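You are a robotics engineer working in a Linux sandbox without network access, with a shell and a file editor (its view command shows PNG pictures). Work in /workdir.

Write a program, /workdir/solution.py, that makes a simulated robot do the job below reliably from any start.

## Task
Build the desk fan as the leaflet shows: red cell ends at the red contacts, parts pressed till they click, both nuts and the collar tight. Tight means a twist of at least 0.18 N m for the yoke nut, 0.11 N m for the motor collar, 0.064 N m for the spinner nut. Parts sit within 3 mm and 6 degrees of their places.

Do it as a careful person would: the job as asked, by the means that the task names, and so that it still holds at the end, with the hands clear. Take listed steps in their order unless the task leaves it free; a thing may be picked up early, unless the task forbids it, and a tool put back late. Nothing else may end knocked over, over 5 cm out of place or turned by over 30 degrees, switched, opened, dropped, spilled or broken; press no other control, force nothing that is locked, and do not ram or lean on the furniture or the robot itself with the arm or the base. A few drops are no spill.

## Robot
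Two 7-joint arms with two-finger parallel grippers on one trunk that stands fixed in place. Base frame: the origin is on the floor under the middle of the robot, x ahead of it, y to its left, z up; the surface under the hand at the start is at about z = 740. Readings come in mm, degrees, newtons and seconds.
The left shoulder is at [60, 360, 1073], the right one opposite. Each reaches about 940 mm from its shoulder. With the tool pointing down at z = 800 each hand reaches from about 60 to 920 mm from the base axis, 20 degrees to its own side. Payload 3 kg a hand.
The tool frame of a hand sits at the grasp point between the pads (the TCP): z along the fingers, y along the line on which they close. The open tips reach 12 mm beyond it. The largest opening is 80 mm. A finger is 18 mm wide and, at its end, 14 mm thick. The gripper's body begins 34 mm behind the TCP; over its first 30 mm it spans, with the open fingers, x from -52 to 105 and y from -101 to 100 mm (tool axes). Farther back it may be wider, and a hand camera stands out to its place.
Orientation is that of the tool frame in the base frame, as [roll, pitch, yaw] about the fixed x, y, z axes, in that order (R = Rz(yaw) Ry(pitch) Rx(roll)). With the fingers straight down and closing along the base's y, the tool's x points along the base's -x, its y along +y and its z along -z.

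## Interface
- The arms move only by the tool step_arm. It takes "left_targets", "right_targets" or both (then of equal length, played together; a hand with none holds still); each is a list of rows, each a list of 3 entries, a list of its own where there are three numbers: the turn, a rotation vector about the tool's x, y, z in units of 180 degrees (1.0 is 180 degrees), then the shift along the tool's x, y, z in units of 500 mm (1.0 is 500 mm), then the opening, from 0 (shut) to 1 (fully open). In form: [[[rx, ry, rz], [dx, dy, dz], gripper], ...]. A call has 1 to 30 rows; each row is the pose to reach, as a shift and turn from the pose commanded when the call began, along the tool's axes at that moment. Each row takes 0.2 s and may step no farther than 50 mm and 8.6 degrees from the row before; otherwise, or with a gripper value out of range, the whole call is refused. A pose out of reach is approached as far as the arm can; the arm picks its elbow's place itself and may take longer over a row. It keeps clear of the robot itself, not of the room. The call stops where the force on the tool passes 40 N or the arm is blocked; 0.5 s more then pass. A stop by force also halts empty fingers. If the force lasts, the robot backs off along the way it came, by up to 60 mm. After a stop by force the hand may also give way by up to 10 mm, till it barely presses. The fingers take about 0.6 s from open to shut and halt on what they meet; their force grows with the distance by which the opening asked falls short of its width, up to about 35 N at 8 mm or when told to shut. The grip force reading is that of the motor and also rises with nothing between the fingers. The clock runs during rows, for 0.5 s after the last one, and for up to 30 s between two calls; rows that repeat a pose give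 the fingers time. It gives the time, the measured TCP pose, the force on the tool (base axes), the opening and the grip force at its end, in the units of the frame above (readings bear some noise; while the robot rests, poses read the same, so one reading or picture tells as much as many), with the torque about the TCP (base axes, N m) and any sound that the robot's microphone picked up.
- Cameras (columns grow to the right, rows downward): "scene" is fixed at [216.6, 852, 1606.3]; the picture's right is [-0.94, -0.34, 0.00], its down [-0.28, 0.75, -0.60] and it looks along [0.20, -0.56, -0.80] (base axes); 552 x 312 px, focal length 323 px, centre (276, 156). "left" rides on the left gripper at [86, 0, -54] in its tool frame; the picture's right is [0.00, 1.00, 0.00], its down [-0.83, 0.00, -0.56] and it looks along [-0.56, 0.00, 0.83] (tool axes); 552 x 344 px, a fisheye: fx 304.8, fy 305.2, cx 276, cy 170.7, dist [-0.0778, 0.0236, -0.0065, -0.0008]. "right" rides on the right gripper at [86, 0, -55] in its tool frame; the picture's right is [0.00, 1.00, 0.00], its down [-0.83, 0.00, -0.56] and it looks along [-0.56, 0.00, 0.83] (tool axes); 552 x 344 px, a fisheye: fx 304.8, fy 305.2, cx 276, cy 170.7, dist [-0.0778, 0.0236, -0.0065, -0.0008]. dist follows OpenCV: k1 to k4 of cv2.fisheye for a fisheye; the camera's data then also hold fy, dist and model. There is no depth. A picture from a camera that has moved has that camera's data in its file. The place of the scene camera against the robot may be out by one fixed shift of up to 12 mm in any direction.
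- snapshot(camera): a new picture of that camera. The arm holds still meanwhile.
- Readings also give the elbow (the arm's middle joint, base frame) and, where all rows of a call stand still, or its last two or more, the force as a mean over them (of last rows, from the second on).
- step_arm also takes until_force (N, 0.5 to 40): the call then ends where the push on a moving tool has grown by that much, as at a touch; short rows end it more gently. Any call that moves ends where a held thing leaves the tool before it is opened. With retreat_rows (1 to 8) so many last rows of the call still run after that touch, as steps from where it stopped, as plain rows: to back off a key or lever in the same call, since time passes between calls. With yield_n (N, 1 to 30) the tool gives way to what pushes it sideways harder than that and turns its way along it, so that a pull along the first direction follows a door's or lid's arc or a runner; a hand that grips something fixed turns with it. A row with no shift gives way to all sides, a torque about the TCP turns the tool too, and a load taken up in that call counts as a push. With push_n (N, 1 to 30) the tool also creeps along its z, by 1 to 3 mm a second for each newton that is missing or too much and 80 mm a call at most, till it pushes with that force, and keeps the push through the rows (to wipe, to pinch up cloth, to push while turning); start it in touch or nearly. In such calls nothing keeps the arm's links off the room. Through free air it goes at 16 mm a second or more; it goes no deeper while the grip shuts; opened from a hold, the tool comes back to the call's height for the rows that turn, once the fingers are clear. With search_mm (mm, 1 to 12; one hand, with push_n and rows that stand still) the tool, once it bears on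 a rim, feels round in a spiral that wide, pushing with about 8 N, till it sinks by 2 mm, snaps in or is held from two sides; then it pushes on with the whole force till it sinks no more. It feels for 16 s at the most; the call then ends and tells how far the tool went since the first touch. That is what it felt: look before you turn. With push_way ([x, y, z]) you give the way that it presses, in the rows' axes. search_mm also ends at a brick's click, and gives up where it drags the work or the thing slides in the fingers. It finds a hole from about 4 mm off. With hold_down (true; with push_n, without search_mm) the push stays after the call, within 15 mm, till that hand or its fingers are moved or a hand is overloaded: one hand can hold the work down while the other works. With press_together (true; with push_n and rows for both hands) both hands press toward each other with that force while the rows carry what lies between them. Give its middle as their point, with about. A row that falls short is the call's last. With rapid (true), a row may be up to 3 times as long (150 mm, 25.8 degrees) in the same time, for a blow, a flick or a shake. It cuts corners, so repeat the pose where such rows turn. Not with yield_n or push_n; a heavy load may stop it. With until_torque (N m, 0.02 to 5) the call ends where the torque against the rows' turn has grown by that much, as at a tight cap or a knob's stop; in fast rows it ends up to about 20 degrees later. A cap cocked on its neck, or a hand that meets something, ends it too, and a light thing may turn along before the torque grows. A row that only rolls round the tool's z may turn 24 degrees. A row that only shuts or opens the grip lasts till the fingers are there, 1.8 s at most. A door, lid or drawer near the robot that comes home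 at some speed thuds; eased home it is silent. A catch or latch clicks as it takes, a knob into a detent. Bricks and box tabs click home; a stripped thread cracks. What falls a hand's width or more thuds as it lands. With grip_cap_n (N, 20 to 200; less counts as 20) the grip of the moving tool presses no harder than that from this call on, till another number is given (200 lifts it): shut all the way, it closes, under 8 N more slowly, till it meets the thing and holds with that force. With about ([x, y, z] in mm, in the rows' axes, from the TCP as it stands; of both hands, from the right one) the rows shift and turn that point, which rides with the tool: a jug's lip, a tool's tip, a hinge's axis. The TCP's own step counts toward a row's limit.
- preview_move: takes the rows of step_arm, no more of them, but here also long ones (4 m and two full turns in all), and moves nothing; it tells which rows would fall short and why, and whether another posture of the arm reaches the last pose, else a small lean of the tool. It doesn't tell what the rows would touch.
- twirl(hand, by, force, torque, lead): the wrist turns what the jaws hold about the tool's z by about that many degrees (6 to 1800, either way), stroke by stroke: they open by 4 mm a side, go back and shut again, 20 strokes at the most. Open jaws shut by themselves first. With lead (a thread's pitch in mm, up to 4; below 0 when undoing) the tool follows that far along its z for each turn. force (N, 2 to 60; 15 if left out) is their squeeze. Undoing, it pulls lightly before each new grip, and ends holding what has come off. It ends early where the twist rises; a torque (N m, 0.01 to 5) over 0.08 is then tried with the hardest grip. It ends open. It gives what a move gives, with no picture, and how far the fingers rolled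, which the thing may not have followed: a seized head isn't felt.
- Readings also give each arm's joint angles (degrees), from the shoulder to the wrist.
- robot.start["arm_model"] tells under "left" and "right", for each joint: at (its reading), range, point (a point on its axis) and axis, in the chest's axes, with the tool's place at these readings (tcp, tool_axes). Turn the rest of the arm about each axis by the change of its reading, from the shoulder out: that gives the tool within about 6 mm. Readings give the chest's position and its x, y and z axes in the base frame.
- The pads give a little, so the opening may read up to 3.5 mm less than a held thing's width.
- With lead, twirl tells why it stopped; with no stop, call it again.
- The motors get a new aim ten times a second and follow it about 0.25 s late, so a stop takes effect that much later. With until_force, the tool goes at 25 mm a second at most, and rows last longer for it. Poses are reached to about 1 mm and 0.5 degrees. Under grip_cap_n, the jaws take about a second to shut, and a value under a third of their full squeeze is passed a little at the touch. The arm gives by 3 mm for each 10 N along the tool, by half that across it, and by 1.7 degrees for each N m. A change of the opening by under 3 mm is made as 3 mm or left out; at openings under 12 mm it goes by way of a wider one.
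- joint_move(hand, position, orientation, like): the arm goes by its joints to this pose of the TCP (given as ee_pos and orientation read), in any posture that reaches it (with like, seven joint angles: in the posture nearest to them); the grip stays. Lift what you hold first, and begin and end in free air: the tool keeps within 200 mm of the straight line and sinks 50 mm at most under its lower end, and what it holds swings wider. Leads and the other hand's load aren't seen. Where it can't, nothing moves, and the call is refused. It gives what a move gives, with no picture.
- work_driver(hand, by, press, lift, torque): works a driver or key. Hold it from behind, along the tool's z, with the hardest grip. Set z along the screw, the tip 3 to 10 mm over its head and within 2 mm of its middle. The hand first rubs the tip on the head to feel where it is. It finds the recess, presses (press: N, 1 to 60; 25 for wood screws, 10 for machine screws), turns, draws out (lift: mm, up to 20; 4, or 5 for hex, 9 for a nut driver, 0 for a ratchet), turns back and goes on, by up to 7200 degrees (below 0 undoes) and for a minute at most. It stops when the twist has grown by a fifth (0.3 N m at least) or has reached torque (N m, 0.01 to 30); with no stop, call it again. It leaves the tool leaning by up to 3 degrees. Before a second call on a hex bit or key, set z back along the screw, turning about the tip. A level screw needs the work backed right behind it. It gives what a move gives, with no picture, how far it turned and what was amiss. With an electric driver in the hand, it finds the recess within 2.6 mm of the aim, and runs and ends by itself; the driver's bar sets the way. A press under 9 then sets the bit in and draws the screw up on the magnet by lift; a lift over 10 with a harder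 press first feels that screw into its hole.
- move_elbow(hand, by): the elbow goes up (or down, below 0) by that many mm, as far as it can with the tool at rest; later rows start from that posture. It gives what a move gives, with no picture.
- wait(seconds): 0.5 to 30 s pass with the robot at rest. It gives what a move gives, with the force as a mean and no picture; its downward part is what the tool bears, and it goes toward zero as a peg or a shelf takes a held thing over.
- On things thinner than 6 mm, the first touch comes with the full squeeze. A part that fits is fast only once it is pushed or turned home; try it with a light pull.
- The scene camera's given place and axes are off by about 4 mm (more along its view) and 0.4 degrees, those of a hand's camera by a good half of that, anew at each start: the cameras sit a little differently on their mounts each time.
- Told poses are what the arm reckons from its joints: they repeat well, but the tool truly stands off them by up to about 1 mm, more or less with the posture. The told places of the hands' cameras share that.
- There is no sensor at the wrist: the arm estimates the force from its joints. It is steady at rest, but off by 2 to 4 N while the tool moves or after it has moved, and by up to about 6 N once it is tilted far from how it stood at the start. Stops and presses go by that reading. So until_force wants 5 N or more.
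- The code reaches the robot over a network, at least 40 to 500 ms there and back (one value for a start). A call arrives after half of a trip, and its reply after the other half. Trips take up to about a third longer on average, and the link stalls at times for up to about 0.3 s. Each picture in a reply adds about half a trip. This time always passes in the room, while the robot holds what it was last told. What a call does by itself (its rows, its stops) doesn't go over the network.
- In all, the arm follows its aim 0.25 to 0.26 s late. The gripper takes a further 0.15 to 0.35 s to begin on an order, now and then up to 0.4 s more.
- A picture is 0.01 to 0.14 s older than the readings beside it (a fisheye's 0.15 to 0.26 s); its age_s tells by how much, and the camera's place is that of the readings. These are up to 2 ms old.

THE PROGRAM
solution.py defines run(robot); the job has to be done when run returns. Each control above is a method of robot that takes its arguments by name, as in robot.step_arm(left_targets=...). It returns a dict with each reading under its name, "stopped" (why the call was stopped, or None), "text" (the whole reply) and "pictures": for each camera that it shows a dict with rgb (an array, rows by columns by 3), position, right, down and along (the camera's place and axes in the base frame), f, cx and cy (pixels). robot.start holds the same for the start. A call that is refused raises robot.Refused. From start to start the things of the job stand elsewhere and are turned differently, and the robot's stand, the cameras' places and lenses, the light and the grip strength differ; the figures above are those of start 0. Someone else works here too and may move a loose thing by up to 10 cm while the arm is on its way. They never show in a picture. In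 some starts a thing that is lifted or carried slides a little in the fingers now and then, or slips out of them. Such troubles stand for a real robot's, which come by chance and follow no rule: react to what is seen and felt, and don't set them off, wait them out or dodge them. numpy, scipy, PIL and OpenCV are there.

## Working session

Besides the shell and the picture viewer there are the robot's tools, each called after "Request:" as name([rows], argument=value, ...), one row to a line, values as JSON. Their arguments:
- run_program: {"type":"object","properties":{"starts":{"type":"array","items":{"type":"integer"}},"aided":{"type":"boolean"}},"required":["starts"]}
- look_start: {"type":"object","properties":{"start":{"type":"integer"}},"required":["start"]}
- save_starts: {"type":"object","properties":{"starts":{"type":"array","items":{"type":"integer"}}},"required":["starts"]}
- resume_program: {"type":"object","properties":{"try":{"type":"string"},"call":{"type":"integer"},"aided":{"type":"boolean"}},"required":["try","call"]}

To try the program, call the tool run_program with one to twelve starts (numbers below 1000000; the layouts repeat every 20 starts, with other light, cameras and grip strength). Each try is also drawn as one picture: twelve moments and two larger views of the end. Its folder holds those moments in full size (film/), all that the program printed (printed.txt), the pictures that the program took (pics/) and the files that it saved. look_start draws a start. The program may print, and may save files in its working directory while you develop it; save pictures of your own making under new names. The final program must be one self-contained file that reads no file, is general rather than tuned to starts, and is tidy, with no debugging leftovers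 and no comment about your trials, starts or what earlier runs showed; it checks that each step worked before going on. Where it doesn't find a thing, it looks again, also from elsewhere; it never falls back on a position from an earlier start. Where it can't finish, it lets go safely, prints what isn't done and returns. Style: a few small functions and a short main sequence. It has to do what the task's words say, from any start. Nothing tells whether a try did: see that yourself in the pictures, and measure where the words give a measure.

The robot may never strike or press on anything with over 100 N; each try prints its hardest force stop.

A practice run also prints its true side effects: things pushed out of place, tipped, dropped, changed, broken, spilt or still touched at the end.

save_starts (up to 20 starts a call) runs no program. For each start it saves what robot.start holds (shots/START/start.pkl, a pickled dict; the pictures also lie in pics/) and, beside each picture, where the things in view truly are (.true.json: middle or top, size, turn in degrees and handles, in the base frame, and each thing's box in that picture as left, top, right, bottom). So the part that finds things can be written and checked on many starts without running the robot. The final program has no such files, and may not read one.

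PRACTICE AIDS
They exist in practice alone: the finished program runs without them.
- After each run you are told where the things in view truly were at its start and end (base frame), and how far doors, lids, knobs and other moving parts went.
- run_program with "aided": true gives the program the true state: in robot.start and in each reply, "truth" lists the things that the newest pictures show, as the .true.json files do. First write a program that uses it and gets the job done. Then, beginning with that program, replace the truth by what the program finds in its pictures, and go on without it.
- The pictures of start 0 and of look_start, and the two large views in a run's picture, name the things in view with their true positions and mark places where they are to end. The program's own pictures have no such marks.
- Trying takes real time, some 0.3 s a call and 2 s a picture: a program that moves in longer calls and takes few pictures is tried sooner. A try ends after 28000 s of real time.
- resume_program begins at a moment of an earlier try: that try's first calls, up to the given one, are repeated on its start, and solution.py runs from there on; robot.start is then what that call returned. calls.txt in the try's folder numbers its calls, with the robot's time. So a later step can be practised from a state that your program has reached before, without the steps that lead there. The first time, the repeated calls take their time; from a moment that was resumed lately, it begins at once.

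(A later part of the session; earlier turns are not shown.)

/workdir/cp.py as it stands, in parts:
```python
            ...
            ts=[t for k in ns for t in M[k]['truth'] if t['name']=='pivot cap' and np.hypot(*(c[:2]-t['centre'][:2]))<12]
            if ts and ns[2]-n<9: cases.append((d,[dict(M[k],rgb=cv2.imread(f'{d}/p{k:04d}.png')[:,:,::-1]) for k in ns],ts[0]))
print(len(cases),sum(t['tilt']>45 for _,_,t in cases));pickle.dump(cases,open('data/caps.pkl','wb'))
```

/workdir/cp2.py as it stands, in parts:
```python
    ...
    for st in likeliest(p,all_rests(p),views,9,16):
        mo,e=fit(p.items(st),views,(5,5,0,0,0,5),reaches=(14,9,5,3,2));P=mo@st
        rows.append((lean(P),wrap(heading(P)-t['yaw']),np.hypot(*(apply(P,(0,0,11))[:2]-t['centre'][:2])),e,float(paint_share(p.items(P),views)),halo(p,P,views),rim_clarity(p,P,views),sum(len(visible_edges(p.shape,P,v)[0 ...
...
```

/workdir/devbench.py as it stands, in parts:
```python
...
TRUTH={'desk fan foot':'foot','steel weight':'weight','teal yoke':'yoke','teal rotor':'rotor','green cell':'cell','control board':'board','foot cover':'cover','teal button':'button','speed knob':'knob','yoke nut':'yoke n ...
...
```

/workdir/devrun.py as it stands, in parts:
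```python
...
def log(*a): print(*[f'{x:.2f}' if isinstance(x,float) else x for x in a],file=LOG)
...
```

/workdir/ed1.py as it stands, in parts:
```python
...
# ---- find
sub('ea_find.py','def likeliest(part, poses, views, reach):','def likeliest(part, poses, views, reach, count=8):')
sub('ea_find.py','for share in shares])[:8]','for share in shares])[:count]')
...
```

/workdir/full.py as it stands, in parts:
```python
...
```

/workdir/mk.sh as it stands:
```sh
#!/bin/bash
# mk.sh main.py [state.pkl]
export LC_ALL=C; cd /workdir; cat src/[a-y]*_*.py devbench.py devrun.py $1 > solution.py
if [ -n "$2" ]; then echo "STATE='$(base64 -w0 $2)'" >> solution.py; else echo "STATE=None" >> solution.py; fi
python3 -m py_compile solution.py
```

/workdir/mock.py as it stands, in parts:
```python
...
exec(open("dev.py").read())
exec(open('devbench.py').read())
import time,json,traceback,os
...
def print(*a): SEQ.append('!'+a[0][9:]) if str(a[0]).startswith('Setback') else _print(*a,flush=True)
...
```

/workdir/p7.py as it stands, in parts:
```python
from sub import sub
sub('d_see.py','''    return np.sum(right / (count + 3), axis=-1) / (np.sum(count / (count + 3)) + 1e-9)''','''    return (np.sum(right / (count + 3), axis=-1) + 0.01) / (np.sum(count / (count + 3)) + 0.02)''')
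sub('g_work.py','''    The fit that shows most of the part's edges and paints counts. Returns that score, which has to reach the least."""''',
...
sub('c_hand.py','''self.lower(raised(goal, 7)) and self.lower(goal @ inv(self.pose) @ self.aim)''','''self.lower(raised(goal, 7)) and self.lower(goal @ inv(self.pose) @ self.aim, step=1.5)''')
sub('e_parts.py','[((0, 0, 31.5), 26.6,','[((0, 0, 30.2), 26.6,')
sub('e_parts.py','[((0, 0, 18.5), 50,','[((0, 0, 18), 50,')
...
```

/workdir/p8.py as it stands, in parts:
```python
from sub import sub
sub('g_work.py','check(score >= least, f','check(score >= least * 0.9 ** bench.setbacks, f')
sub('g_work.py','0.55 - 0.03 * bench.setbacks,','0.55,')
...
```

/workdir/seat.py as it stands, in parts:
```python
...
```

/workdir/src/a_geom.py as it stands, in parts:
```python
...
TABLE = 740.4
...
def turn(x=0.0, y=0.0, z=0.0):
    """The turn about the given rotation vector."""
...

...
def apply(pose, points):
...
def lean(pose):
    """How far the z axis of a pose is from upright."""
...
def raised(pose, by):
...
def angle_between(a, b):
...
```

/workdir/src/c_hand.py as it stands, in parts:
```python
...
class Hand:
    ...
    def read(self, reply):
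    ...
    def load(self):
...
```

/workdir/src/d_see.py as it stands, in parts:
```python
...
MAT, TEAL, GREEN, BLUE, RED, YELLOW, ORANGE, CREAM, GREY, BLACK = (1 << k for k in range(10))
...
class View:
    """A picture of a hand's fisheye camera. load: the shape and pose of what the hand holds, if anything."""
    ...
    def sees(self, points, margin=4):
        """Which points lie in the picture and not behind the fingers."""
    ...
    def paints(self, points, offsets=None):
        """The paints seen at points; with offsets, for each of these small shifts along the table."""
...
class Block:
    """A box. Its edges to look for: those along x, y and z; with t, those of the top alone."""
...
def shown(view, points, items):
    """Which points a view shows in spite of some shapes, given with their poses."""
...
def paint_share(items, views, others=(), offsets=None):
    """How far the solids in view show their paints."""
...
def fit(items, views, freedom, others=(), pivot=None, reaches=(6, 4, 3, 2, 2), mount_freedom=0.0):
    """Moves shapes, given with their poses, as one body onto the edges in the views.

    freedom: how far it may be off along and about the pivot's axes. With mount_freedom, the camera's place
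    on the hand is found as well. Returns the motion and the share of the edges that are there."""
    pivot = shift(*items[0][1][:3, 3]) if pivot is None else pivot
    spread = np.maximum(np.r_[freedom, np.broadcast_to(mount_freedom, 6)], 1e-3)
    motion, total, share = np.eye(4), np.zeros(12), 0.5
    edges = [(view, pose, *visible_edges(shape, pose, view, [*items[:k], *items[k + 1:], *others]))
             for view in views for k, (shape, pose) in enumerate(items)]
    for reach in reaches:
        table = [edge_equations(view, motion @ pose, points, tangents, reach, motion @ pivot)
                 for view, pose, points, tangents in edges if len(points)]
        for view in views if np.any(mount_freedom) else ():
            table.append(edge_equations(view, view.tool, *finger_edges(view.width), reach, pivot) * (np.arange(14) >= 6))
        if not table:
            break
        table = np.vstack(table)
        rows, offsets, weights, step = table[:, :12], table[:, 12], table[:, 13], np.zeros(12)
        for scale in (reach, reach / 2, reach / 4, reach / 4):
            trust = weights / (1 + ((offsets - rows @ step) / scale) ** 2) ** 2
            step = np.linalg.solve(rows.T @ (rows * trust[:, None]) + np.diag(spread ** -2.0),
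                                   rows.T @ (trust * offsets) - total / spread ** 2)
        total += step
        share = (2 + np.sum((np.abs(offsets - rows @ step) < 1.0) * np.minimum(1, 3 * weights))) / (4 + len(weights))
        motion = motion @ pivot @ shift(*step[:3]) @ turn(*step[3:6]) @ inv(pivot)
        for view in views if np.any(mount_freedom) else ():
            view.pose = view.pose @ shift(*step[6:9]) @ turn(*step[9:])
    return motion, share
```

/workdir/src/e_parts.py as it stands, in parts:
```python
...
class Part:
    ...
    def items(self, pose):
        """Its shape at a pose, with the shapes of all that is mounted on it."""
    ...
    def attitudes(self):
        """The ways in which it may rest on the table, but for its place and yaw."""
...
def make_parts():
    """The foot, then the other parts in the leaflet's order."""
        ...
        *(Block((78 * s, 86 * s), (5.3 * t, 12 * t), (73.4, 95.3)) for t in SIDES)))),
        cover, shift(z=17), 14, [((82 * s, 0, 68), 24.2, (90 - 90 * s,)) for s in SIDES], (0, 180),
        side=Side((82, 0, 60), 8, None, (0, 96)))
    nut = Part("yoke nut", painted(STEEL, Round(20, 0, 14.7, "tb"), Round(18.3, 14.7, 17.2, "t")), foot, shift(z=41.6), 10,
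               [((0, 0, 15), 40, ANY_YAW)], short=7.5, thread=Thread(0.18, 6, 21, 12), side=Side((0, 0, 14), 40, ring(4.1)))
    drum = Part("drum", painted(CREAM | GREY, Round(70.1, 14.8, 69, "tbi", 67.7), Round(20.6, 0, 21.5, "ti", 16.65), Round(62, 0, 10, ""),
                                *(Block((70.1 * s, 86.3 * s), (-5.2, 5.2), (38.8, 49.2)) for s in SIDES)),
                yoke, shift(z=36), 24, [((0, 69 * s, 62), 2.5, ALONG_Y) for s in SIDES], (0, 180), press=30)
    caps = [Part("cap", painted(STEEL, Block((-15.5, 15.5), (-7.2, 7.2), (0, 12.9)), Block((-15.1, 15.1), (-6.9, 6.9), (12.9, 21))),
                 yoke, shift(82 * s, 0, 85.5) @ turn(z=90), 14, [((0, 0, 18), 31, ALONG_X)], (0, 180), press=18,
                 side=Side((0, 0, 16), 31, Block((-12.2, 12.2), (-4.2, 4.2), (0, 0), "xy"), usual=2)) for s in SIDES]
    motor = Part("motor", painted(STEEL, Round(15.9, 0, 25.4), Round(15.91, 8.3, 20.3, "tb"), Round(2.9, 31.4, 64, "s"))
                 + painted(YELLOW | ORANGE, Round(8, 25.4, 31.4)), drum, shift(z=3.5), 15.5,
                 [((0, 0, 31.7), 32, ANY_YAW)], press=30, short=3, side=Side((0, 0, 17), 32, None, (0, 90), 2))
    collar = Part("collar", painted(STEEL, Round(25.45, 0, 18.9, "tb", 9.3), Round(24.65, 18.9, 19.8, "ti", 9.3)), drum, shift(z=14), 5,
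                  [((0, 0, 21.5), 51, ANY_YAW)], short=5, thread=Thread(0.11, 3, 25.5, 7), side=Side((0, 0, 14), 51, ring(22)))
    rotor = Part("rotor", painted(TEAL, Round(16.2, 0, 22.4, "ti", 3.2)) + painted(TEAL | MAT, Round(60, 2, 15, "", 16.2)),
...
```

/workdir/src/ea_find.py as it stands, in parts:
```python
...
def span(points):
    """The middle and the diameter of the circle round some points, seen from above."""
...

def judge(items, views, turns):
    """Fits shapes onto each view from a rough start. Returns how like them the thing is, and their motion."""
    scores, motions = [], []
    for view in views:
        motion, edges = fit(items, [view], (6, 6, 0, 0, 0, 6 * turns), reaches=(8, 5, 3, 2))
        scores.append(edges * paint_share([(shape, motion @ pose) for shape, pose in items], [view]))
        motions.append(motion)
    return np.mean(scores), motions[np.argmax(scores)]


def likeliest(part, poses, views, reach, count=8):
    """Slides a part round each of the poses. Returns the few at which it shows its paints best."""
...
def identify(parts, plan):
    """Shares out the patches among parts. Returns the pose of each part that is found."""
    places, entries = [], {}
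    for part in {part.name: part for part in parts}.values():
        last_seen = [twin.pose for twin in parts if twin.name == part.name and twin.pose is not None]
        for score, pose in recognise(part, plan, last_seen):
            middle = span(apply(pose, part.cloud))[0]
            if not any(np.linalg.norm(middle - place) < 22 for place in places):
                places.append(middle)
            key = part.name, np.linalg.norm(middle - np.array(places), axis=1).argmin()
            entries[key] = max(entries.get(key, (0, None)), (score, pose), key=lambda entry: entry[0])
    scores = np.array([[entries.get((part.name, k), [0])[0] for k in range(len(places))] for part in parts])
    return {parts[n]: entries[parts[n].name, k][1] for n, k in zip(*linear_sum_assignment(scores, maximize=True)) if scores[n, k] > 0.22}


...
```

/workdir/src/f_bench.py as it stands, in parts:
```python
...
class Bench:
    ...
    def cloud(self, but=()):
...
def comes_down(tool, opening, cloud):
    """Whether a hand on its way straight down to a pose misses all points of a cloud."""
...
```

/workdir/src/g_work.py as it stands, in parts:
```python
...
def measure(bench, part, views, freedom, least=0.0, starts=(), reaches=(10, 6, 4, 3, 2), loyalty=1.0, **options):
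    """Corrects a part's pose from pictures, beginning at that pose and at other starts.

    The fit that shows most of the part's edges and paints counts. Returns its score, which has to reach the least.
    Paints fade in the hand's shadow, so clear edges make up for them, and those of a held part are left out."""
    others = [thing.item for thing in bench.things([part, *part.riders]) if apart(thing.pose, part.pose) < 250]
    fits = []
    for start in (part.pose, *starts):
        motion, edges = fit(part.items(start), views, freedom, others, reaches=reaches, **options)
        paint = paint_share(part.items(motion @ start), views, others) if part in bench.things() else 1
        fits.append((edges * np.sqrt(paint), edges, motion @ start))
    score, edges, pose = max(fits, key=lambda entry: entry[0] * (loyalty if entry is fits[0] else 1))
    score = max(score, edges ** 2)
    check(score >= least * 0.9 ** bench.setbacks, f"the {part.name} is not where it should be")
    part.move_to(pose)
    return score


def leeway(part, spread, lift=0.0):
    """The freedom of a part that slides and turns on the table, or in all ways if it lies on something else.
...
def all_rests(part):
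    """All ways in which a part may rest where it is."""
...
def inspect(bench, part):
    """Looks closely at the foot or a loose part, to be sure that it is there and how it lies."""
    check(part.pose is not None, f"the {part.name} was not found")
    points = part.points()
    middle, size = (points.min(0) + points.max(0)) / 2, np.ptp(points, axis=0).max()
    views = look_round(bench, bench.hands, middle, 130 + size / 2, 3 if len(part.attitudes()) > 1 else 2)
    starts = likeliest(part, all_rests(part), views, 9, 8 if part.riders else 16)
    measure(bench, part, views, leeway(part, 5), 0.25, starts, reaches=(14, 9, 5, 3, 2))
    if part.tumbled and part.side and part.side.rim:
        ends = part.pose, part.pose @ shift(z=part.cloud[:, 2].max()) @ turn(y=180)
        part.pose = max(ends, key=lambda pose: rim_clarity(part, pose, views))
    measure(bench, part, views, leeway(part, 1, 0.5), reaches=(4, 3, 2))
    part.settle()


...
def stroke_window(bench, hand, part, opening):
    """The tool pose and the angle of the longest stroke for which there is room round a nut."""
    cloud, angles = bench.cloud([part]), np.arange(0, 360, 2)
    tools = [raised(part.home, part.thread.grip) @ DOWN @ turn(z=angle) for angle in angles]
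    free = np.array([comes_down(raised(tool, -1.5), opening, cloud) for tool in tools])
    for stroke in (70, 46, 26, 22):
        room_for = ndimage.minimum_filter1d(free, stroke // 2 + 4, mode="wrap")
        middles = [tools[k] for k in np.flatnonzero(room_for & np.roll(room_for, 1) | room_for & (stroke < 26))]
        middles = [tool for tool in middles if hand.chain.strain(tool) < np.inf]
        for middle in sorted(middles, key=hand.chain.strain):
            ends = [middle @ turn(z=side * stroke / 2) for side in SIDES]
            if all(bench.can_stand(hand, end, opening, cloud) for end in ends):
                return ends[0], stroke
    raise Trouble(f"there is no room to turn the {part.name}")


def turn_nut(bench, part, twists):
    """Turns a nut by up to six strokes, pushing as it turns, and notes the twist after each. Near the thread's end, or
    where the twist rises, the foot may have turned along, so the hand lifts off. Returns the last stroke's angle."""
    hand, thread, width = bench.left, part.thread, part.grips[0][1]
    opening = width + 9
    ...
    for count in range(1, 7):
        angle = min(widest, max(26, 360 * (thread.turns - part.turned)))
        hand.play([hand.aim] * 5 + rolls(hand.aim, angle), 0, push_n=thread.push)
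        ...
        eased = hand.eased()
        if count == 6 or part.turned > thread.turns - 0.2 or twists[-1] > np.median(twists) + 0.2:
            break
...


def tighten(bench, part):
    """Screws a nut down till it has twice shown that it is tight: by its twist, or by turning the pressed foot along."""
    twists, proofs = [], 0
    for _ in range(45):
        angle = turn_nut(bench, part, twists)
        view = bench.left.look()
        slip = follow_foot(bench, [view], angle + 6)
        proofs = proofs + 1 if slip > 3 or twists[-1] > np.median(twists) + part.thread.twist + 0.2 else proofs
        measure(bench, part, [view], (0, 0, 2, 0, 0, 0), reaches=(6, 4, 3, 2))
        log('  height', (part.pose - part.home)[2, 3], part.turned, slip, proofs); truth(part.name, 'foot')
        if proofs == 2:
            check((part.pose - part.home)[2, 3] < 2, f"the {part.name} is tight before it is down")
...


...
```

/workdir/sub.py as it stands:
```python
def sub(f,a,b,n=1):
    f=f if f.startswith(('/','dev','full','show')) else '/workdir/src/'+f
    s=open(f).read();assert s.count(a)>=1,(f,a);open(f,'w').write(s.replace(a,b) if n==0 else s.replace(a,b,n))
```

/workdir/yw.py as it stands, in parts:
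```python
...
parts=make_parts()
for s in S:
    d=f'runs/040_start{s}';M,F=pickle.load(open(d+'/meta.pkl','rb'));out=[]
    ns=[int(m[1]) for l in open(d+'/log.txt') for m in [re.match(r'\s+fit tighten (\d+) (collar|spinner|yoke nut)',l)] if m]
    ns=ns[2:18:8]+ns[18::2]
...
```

```bash
cd /workdir && export OMP_NUM_THREADS=1 && python3 - <<'EOF'
from sub import sub
sub('d_see.py','''on the hand is found as well. Returns the motion and the share of the edges that are there."""''','''on the hand is found as well. Returns the motion, the share of the edges that are there, and their length."""''')
sub('d_see.py','''    return motion, share
''','''    return motion, share, sum(len(points) for _, _, points, _ in edges)
''')
sub('ea_find.py','motion, edges = fit(items, [view]','motion, edges, _ = fit(items, [view]')
sub('g_work.py','''        motion, edges = fit(part.items(start), views, freedom, others, reaches=reaches, **options)''','''        motion, edges, length = fit(part.items(start), views, freedom, others, reaches=reaches, **options)''')
sub('g_work.py','''        fits.append((edges * np.sqrt(paint), edges, motion @ start))
    score, edges, pose = max(fits, key=lambda entry: entry[0] * (loyalty if entry is fits[0] else 1))
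    score = max(score, edges ** 2)
''','''        merit = edges * np.sqrt(paint * length) * (1 if fits else loyalty)
        fits.append((merit, edges * max(edges, np.sqrt(paint)), motion @ start))
    _, score, pose = max(fits, key=lambda entry: entry[0])
''')
sub('e_parts.py','Block((-15.5, 15.5), (-7.2, 7.2), (0, 12.9)), Block((-15.1, 15.1), (-6.9, 6.9), (12.9, 21))','Block((-15.5, 15.5), (-7.2, 7.2), (0, 13.7)), Block((-15.1, 15.1), (-6.9, 6.9), (13.7, 21.8))')
sub('g_work.py','leeway(part, 5), 0.25, starts, reaches=(14, 9, 5, 3, 2))','leeway(part, 5), 0.33, starts, reaches=(14, 9, 5, 3, 2))')
sub('g_work.py','comes_down(raised(tool, -1.5), opening, cloud)','comes_down(raised(tool, -2.5), opening, cloud)')
EOF
sed -i 's/mo,e=fit(/mo,e,_=fit(/' cp2.py yw.py
cat > ins.py <<'EOF'
# ins.py 'names' RUN..: replay first inspections (blind start) and compare with truth
from dev import *
import re
exec(open('devbench.py').read())
class B:
    setbacks=0
    def things(s,but=()): return [] if but else [s.p]
for d in sorted(sum([glob.glob(f'runs/{r}_*') for r in sys.argv[2:]],[])):
    M,F=pickle.load(open(d+'/meta.pkl','rb'));last=None;out=[]
    for l in open(d+'/log.txt'):
        m=re.match(r'\s+fit inspect (\d+) (%s) +share'%sys.argv[1],l)
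        if m and m[1]!=last:
            last=m[1];n=int(last);b=B();parts=make_parts();ns=[nn for nn,L,sh in F];i=ns.index(n);k=F[i][1][0][0];p=b.p=parts[k]
            ns=ns[i:i+(3 if len(p.attitudes())>1 else 2)];ns=sorted(set(ns));old=[P for nn,L,sh in F if nn==n for k,P in L][-1]
            cen=(p.cloud.min(0)+p.cloud.max(0))/2;c=apply(old,cen)
            ts=[t for k in ns for t in M[k]['truth'] if TRUTH.get(t['name'])==p.name and np.hypot(*(c[:2]-t['centre'][:2]))<12]
            if not ts or abs(lean(old)-90)<80 and not p.side and not p.beds: continue
            views=[View(dict(M[k],rgb=cv2.imread(f'{d}/p{k:04d}.png')[:,:,::-1]),M[k]['mount']) for k in ns];p.pose=M[n]['parts'][parts.index(p)][1]
            s=measure(b,p,views,leeway(p,5),0,likeliest(p,all_rests(p),views,9,16),reaches=(14,9,5,3,2));measure(b,p,views,leeway(p,1,.5),reaches=(4,3,2))
            e=np.linalg.norm(apply(p.pose,cen)-ts[0]['centre']);a=min(angle_between(p.pose@turn(z=z),old) for z in p.spins)
            out.append(f'{p.name[:3]}{100*s:.0f}'+(f'[{n} e{e:.1f} a{a:.0f}]' if e>2.2 or a>8 else ''))
    print(d[5:],' '.join(out),flush=True)
EOF
(timeout 570 python3 ins.py 'cap|board|motor' 040 > /tmp/m1.txt 2>&1 & (timeout 570 python3 ins.py 'cell|cover|yoke|drum' 040; timeout 200 python3 tu.py | cut -c1-120) > /tmp/m2.txt 2>&1; wait); cat /tmp/m1.txt /tmp/m2.txt
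```

```text
040_start92 boa63 boa55 cap51 cap57 cap58 cap51 mot54 mot62
040_start93 boa63 boa67 cap62 cap57 cap74 cap61 mot51 mot67
040_start94 boa58 boa68 cap60 cap48 cap71 cap56 mot46 mot62
040_start95 boa52 boa61 cap50 cap51 cap40 cap53[880 e5.9 a0] cap52 cap47 cap38 mot34 mot58
040_start97 boa56 boa61 boa64 cap60 cap52 cap63 cap59 mot44 mot61
040_start99 boa64 boa56 boa61 cap48 cap60 cap52 cap56 cap64 cap50 mot51 mot65
040_start92 cel78 cel57 cel71 cel53 cov96 yok57 dru67
040_start93 cel91 cel84 cov95 yok68 dru74
040_start94 cel84 cel89 cov90 yok61 dru68
040_start95 cel83 cel52 cel75 cel58 yok57 cov96 yok60 dru56
040_start97 cel81 cel68 cov95 yok51 dru71
040_start99 cel68 cel72 cov93 yok53 dru68
37_60:73,75,77:button:90 s1 0.54 lean 90 rim [0.77 0.47] lean 90 s2 0.62 [ 0.52 -0.34  0.16] 90 30.0 30
37_60:111,113,115:weight:90 s1 0.53 lean 90 rim [0] lean 90 s2 0.65 [-0.31  0.22 -0.91] 90 90.0 -90
37_61:103,105,107:knob:90 s1 0.61 lean 90 rim [0.41 0.47] lean 90 s2 0.57 [0.38 0.56 0.7 ] 90 -149.0 -150
37_61:135,137,139:knob:90 s1 0.62 lean 90 rim [0.6  0.47] lean 90 s2 0.62 [0.2  0.33 0.47] 90 104.0 103
37_61:155,157,159:knob:180 s1 0.37 lean 0 rim [0.47 0.74] lean 180 s2 0.83 [0.79 0.35 0.01] 180 -89.0 -180
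37_61:161,163,165:yoke_nut:0 s1 0.68 lean 0 rim [0.47 0.07] lean 0 s2 0.70 [0.95 0.44 0.32] 0 86.0 0
37_61:183,185,187:yoke_nut:90 s1 0.43 lean 90 rim [0.44 0.47] lean 90 s2 0.43 [0.38 0.74 0.33] 90 -90.0 -91
37_61:209,211,213:yoke_nut:180 s1 0.52 lean 180 rim [0.87 0.47] lean 180 s2 0.62 [ 1.5   0.3  -0.66] 180 -133.0 0
37_62:75,77,79:collar:180 s1 0.63 lean 0 rim [0.47 0.76] lean 180 s2 0.84 [ 0.25  0.63 -1.21] 180 -66.0 -180
37_63:76,78,80:spinner:90 s1 0.60 lean 90 rim [0.61 0.25] lean 90 s2 0.72 [ 3.01  0.43 -0.54] -1 0 119
37_64:106,108,110:badge:90 s1 0.53 lean 90 rim [0.57 0.18] lean 90 s2 0.59 [-2.99 -3.04 -0.84] -1 0 -59
37_64:132,134,136:badge:180 s1 0.52 lean 0 rim [0.22 0.47] lean 180 s2 0.78 [ 0.08 -0.77 -1.87] 180 -34.0 -180
37_64:219,221,223:badge:0 s1 0.85 lean 0 rim [0.84 0.47] lean 0 s2 0.87 [-0.21 -0.82 -0.94] -1 0 0
37_65:82,84,86:cap:180 s1 0.81 lean 180 rim [0.99 0.47] lean 180 s2 0.81 [-0.58 -0.28 -0.08] 180 139.0 49
```

```bash
cd /workdir && export OMP_NUM_THREADS=1 && python3 - <<'EOF'
from sub import sub
sub('ea_find.py','''def judge(items, views, turns):''','''def bare_share(part, pose, views):
    """How much of the table just beside a part's outline shows bare mat."""
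    middle, size = span(apply(pose, part.cloud))
    grid = np.stack(np.meshgrid(*[np.linspace(-25 - size / 2, 25 + size / 2, 60)] * 2, 0), -1)[:, :, 0] + np.r_[middle, TABLE]
    bare = [[True]]
    for view in views:
        seen = shown(view, grid, [(part.shape, pose)])
        away = ndimage.distance_transform_cdt(seen | ~view.sees(grid), "taxicab")
        bare.append(view.paints(grid[seen & (away > 1) & (away < 4)]) == MAT)
    return np.concatenate(bare).mean()


def judge(items, views, turns):''')
sub('g_work.py','''        paint = paint_share(part.items(motion @ start), views, others) if part in bench.things() else 1
        merit = edges * np.sqrt(paint * length) * (1 if fits else loyalty)
''','''        paint = paint_share(part.items(motion @ start), views, others) if part in bench.things() else 1
        bare = bare_share(part, motion @ start, views) if part in bench.things() and part.side and starts else 1
        merit = edges * np.sqrt(paint * length) * bare * (1 if fits else loyalty)
''')
EOF
(timeout 570 python3 ins.py 'cap|board|motor' 040 > /tmp/m1.txt 2>&1 & (timeout 200 python3 tu.py | cut -c1-120 | awk '{print $1,$3,$5,$10,$12}'; timeout 400 python3 ins.py 'cap' 039) > /tmp/m2.txt 2>&1; wait); cat /tmp/m1.txt /tmp/m2.txt
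```

```text
040_start92 boa63 boa55 cap51 cap57 cap58 cap51 mot54 mot62
040_start93 boa63 boa67 cap62 cap57 cap74 cap61 mot51 mot67
040_start94 boa58 boa68 cap60 cap48 cap71 cap56 mot46 mot62
040_start95 boa52 boa61 cap50 cap51 cap40 cap52[880 e1.2 a90] cap52 cap47 cap38 mot34 mot58
040_start97 boa56 boa61 boa64 cap60 cap52 cap63 cap59 mot44 mot61
040_start99 boa64 boa56 boa61 cap48 cap60 cap52 cap56 cap63 cap50 mot51 mot65
37_60:73,75,77:button:90 0.54 90 90 0.62
37_60:111,113,115:weight:90 0.53 90 s2 [-0.31
37_61:103,105,107:knob:90 0.61 90 90 0.57
37_61:135,137,139:knob:90 0.62 90 90 0.62
37_61:155,157,159:knob:180 0.37 0 180 0.83
37_61:161,163,165:yoke_nut:0 0.68 0 0 0.70
37_61:183,185,187:yoke_nut:90 0.43 90 90 0.43
37_61:209,211,213:yoke_nut:180 0.52 180 180 0.62
37_62:75,77,79:collar:180 0.63 0 180 0.84
37_63:76,78,80:spinner:90 0.60 90 90 0.72
37_64:106,108,110:badge:90 0.53 90 90 0.59
37_64:132,134,136:badge:180 0.52 0 180 0.78
37_64:219,221,223:badge:0 0.85 0 0 0.87
37_65:82,84,86:cap:180 0.81 180 180 0.81
039_start73 
039_start75 
039_start76 cap61 cap42 cap56 cap59
039_start77 cap67 cap66 cap57 cap59
039_start78 cap61 cap57 cap73 cap62
039_start79 
039_start80 cap57 cap64 cap71 cap53 cap51
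039_start81 
039_start82 
039_start83 cap56 cap60 cap62 cap53 cap70
039_start86 cap58 cap58 cap45 cap58
039_start91 cap65 cap56 cap70 cap51
```

```bash
cd /workdir && export OMP_NUM_THREADS=1 && python3 - <<'EOF'
from sub import sub
sub('g_work.py','leeway(part, 5), 0.33, starts','leeway(part, 5), 0.31, starts')
sub('ea_find.py','np.linalg.norm(middle - place) < 22','np.linalg.norm(middle - place) < 30')
sub('g_work.py','''def turn_nut(bench, part, twists):
    """Turns a nut by up to six strokes, pushing as it turns, and notes the twist after each. Near the thread's end, or
    where the twist rises, the foot may have turned along, so the hand lifts off. Returns the last stroke's angle."""''','''def turn_nut(bench, part, twists, warily):
    """Turns a nut by up to six strokes, pushing as it turns, and notes the twist after each. Where the nut may be
    tight, the foot may have turned along, so the hand lifts off at once. Returns the last stroke's angle."""''')
sub('g_work.py','angle = min(widest, max(26, 360 * (thread.turns - part.turned)))','angle = min(widest, 26 if warily else max(26, 360 * (thread.turns - part.turned)))')
sub('g_work.py','if count == 6 or part.turned','if warily or count == 6 or part.turned')
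sub('g_work.py','''    """Screws a nut down till it has twice shown that it is tight: by its twist, or by turning the pressed foot along."""''','''    """Screws a nut down its whole thread, and on till two strokes in a row show that it is tight: by their twist,
    or by turning the pressed foot along."""''')
sub('g_work.py','angle = turn_nut(bench, part, twists)','angle = turn_nut(bench, part, twists, warily=proofs > 0)')
sub('g_work.py','part.thread.twist + 0.2 else proofs','part.thread.twist + 0.2 else 0')
sub('g_work.py','if proofs == 2:','if proofs >= 2 and part.turned > part.thread.turns:')
EOF
grep -h -c 'slipped out' runs/03[89]_*/log.txt runs/040_*/log.txt | tr '\n' ' '; echo; for f in runs/03[789]_*/log.txt runs/040_*/log.txt; do grep -B3 'slipped out' $f | grep -E 'left the tool|slipped|width|regard|gap' | cut -c1-70 | tr '\n' '|' | sed "s#^#${f:5:12} #; s/  */ /g" | cut -c1-330; [ -n "$(grep 'slipped out' $f)" ] && echo; done
```

```text
1 0 0 2 0 1 1 0 0 0 0 2 0 0 0 0 0 0 1 2 0 1 0 0 0 0 
038_start66/ width 27.10| # 469 step_arm {'stopped': 'row 5 (left hand): the held thing left |!! Setback: the cover slipped out of the fingers|

038_start69/ width 27.20| # 268 step_arm {'stopped': 'row 3 (left hand): the held thing left |!! Setback: the cover slipped out of the fingers| width 19.90| # 314 step_arm {'stopped': 'row 1 (left hand): the held thing left |!! Setback: the cover slipped out of the fingers|

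038_start71/ # 340 step_arm {'stopped': 'row 12 (left hand): the held thing left|!! Setback: the cover slipped out of the fingers|

038_start72/ width 64.20| # 175 step_arm {'stopped': 'row 4 (left hand): the held thing left |!! Setback: the cell slipped out of the fingers|

039_start77/ width 50.40| # 1405 step_arm {'stopped': 'row 8 (left hand): the held thing left|!! Setback: the collar slipped out of the fingers| width 22.40| # 1707 step_arm {'stopped': 'row 29 (left hand): the held thing lef|!! Setback: the spinner nut slipped out of the fingers|

039_start86/ width 32.20|!! Setback: the motor slipped out of the fingers|

039_start91/ # 1009 step_arm {'stopped': 'row 1 (left hand): the held thing left|!! Setback: the motor slipped out of the fingers| width 30.80| # 1060 step_arm {'stopped': 'row 12 (left hand): the held thing lef|!! Setback: the motor slipped out of the fingers|

040_start93/ # 1126 step_arm {'stopped': 'row 10 (left hand): the held thing lef|!! Setback: the guard slipped out of the fingers|
```

```bash
cd /workdir && export OMP_NUM_THREADS=1 && ./mk.sh full.py && timeout 300 python3 seat.py 0 4 11 | sed 's/.*motor/motor/' && timeout 250 python3 mock.py 4
```

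```text
motor:15/15 collar:21/21 w70 rotor:21/98 spinner nut:21/21 w70 guard:21/124 badge:21/124
motor:16/16 collar:22/22 w70 rotor:22/99 spinner nut:22/22 w70 guard:22/123 badge:22/124
motor:15/15 collar:21/21 w70 rotor:21/96 spinner nut:21/21 w70 guard:21/121 badge:21/122
4 r451 t1782 sw11 cpu56 board:l-30/47>l0 cell:l30>l15 cell:l30>l0 cover:l15 yoke nut:l0>w26(16s) cap:l15>l-30/48>l0 motor:r-30/48>l0 collar:l0>w70(9s) spinner nut:l0>w70(8s) badge:l30
```

```bash
cd /workdir && cat mk.sh && ls src && wc -l src/*.py solution.py
```

```text
#!/bin/bash
# mk.sh main.py [state.pkl]
export LC_ALL=C; cd /workdir; cat src/[a-y]*_*.py devbench.py devrun.py $1 > solution.py
if [ -n "$2" ]; then echo "STATE='$(base64 -w0 $2)'" >> solution.py; else echo "STATE=None" >> solution.py; fi
python3 -m py_compile solution.py
a_geom.py
b_kin.py
c_hand.py
d_see.py
e_parts.py
ea_find.py
f_bench.py
g_work.py
h_job.py
z_main.py
   111 src/a_geom.py
    96 src/b_kin.py
   115 src/c_hand.py
   283 src/d_see.py
   167 src/e_parts.py
   130 src/ea_find.py
   221 src/f_bench.py
   399 src/g_work.py
    34 src/h_job.py
    18 src/z_main.py
  1690 solution.py
  3264 total
```

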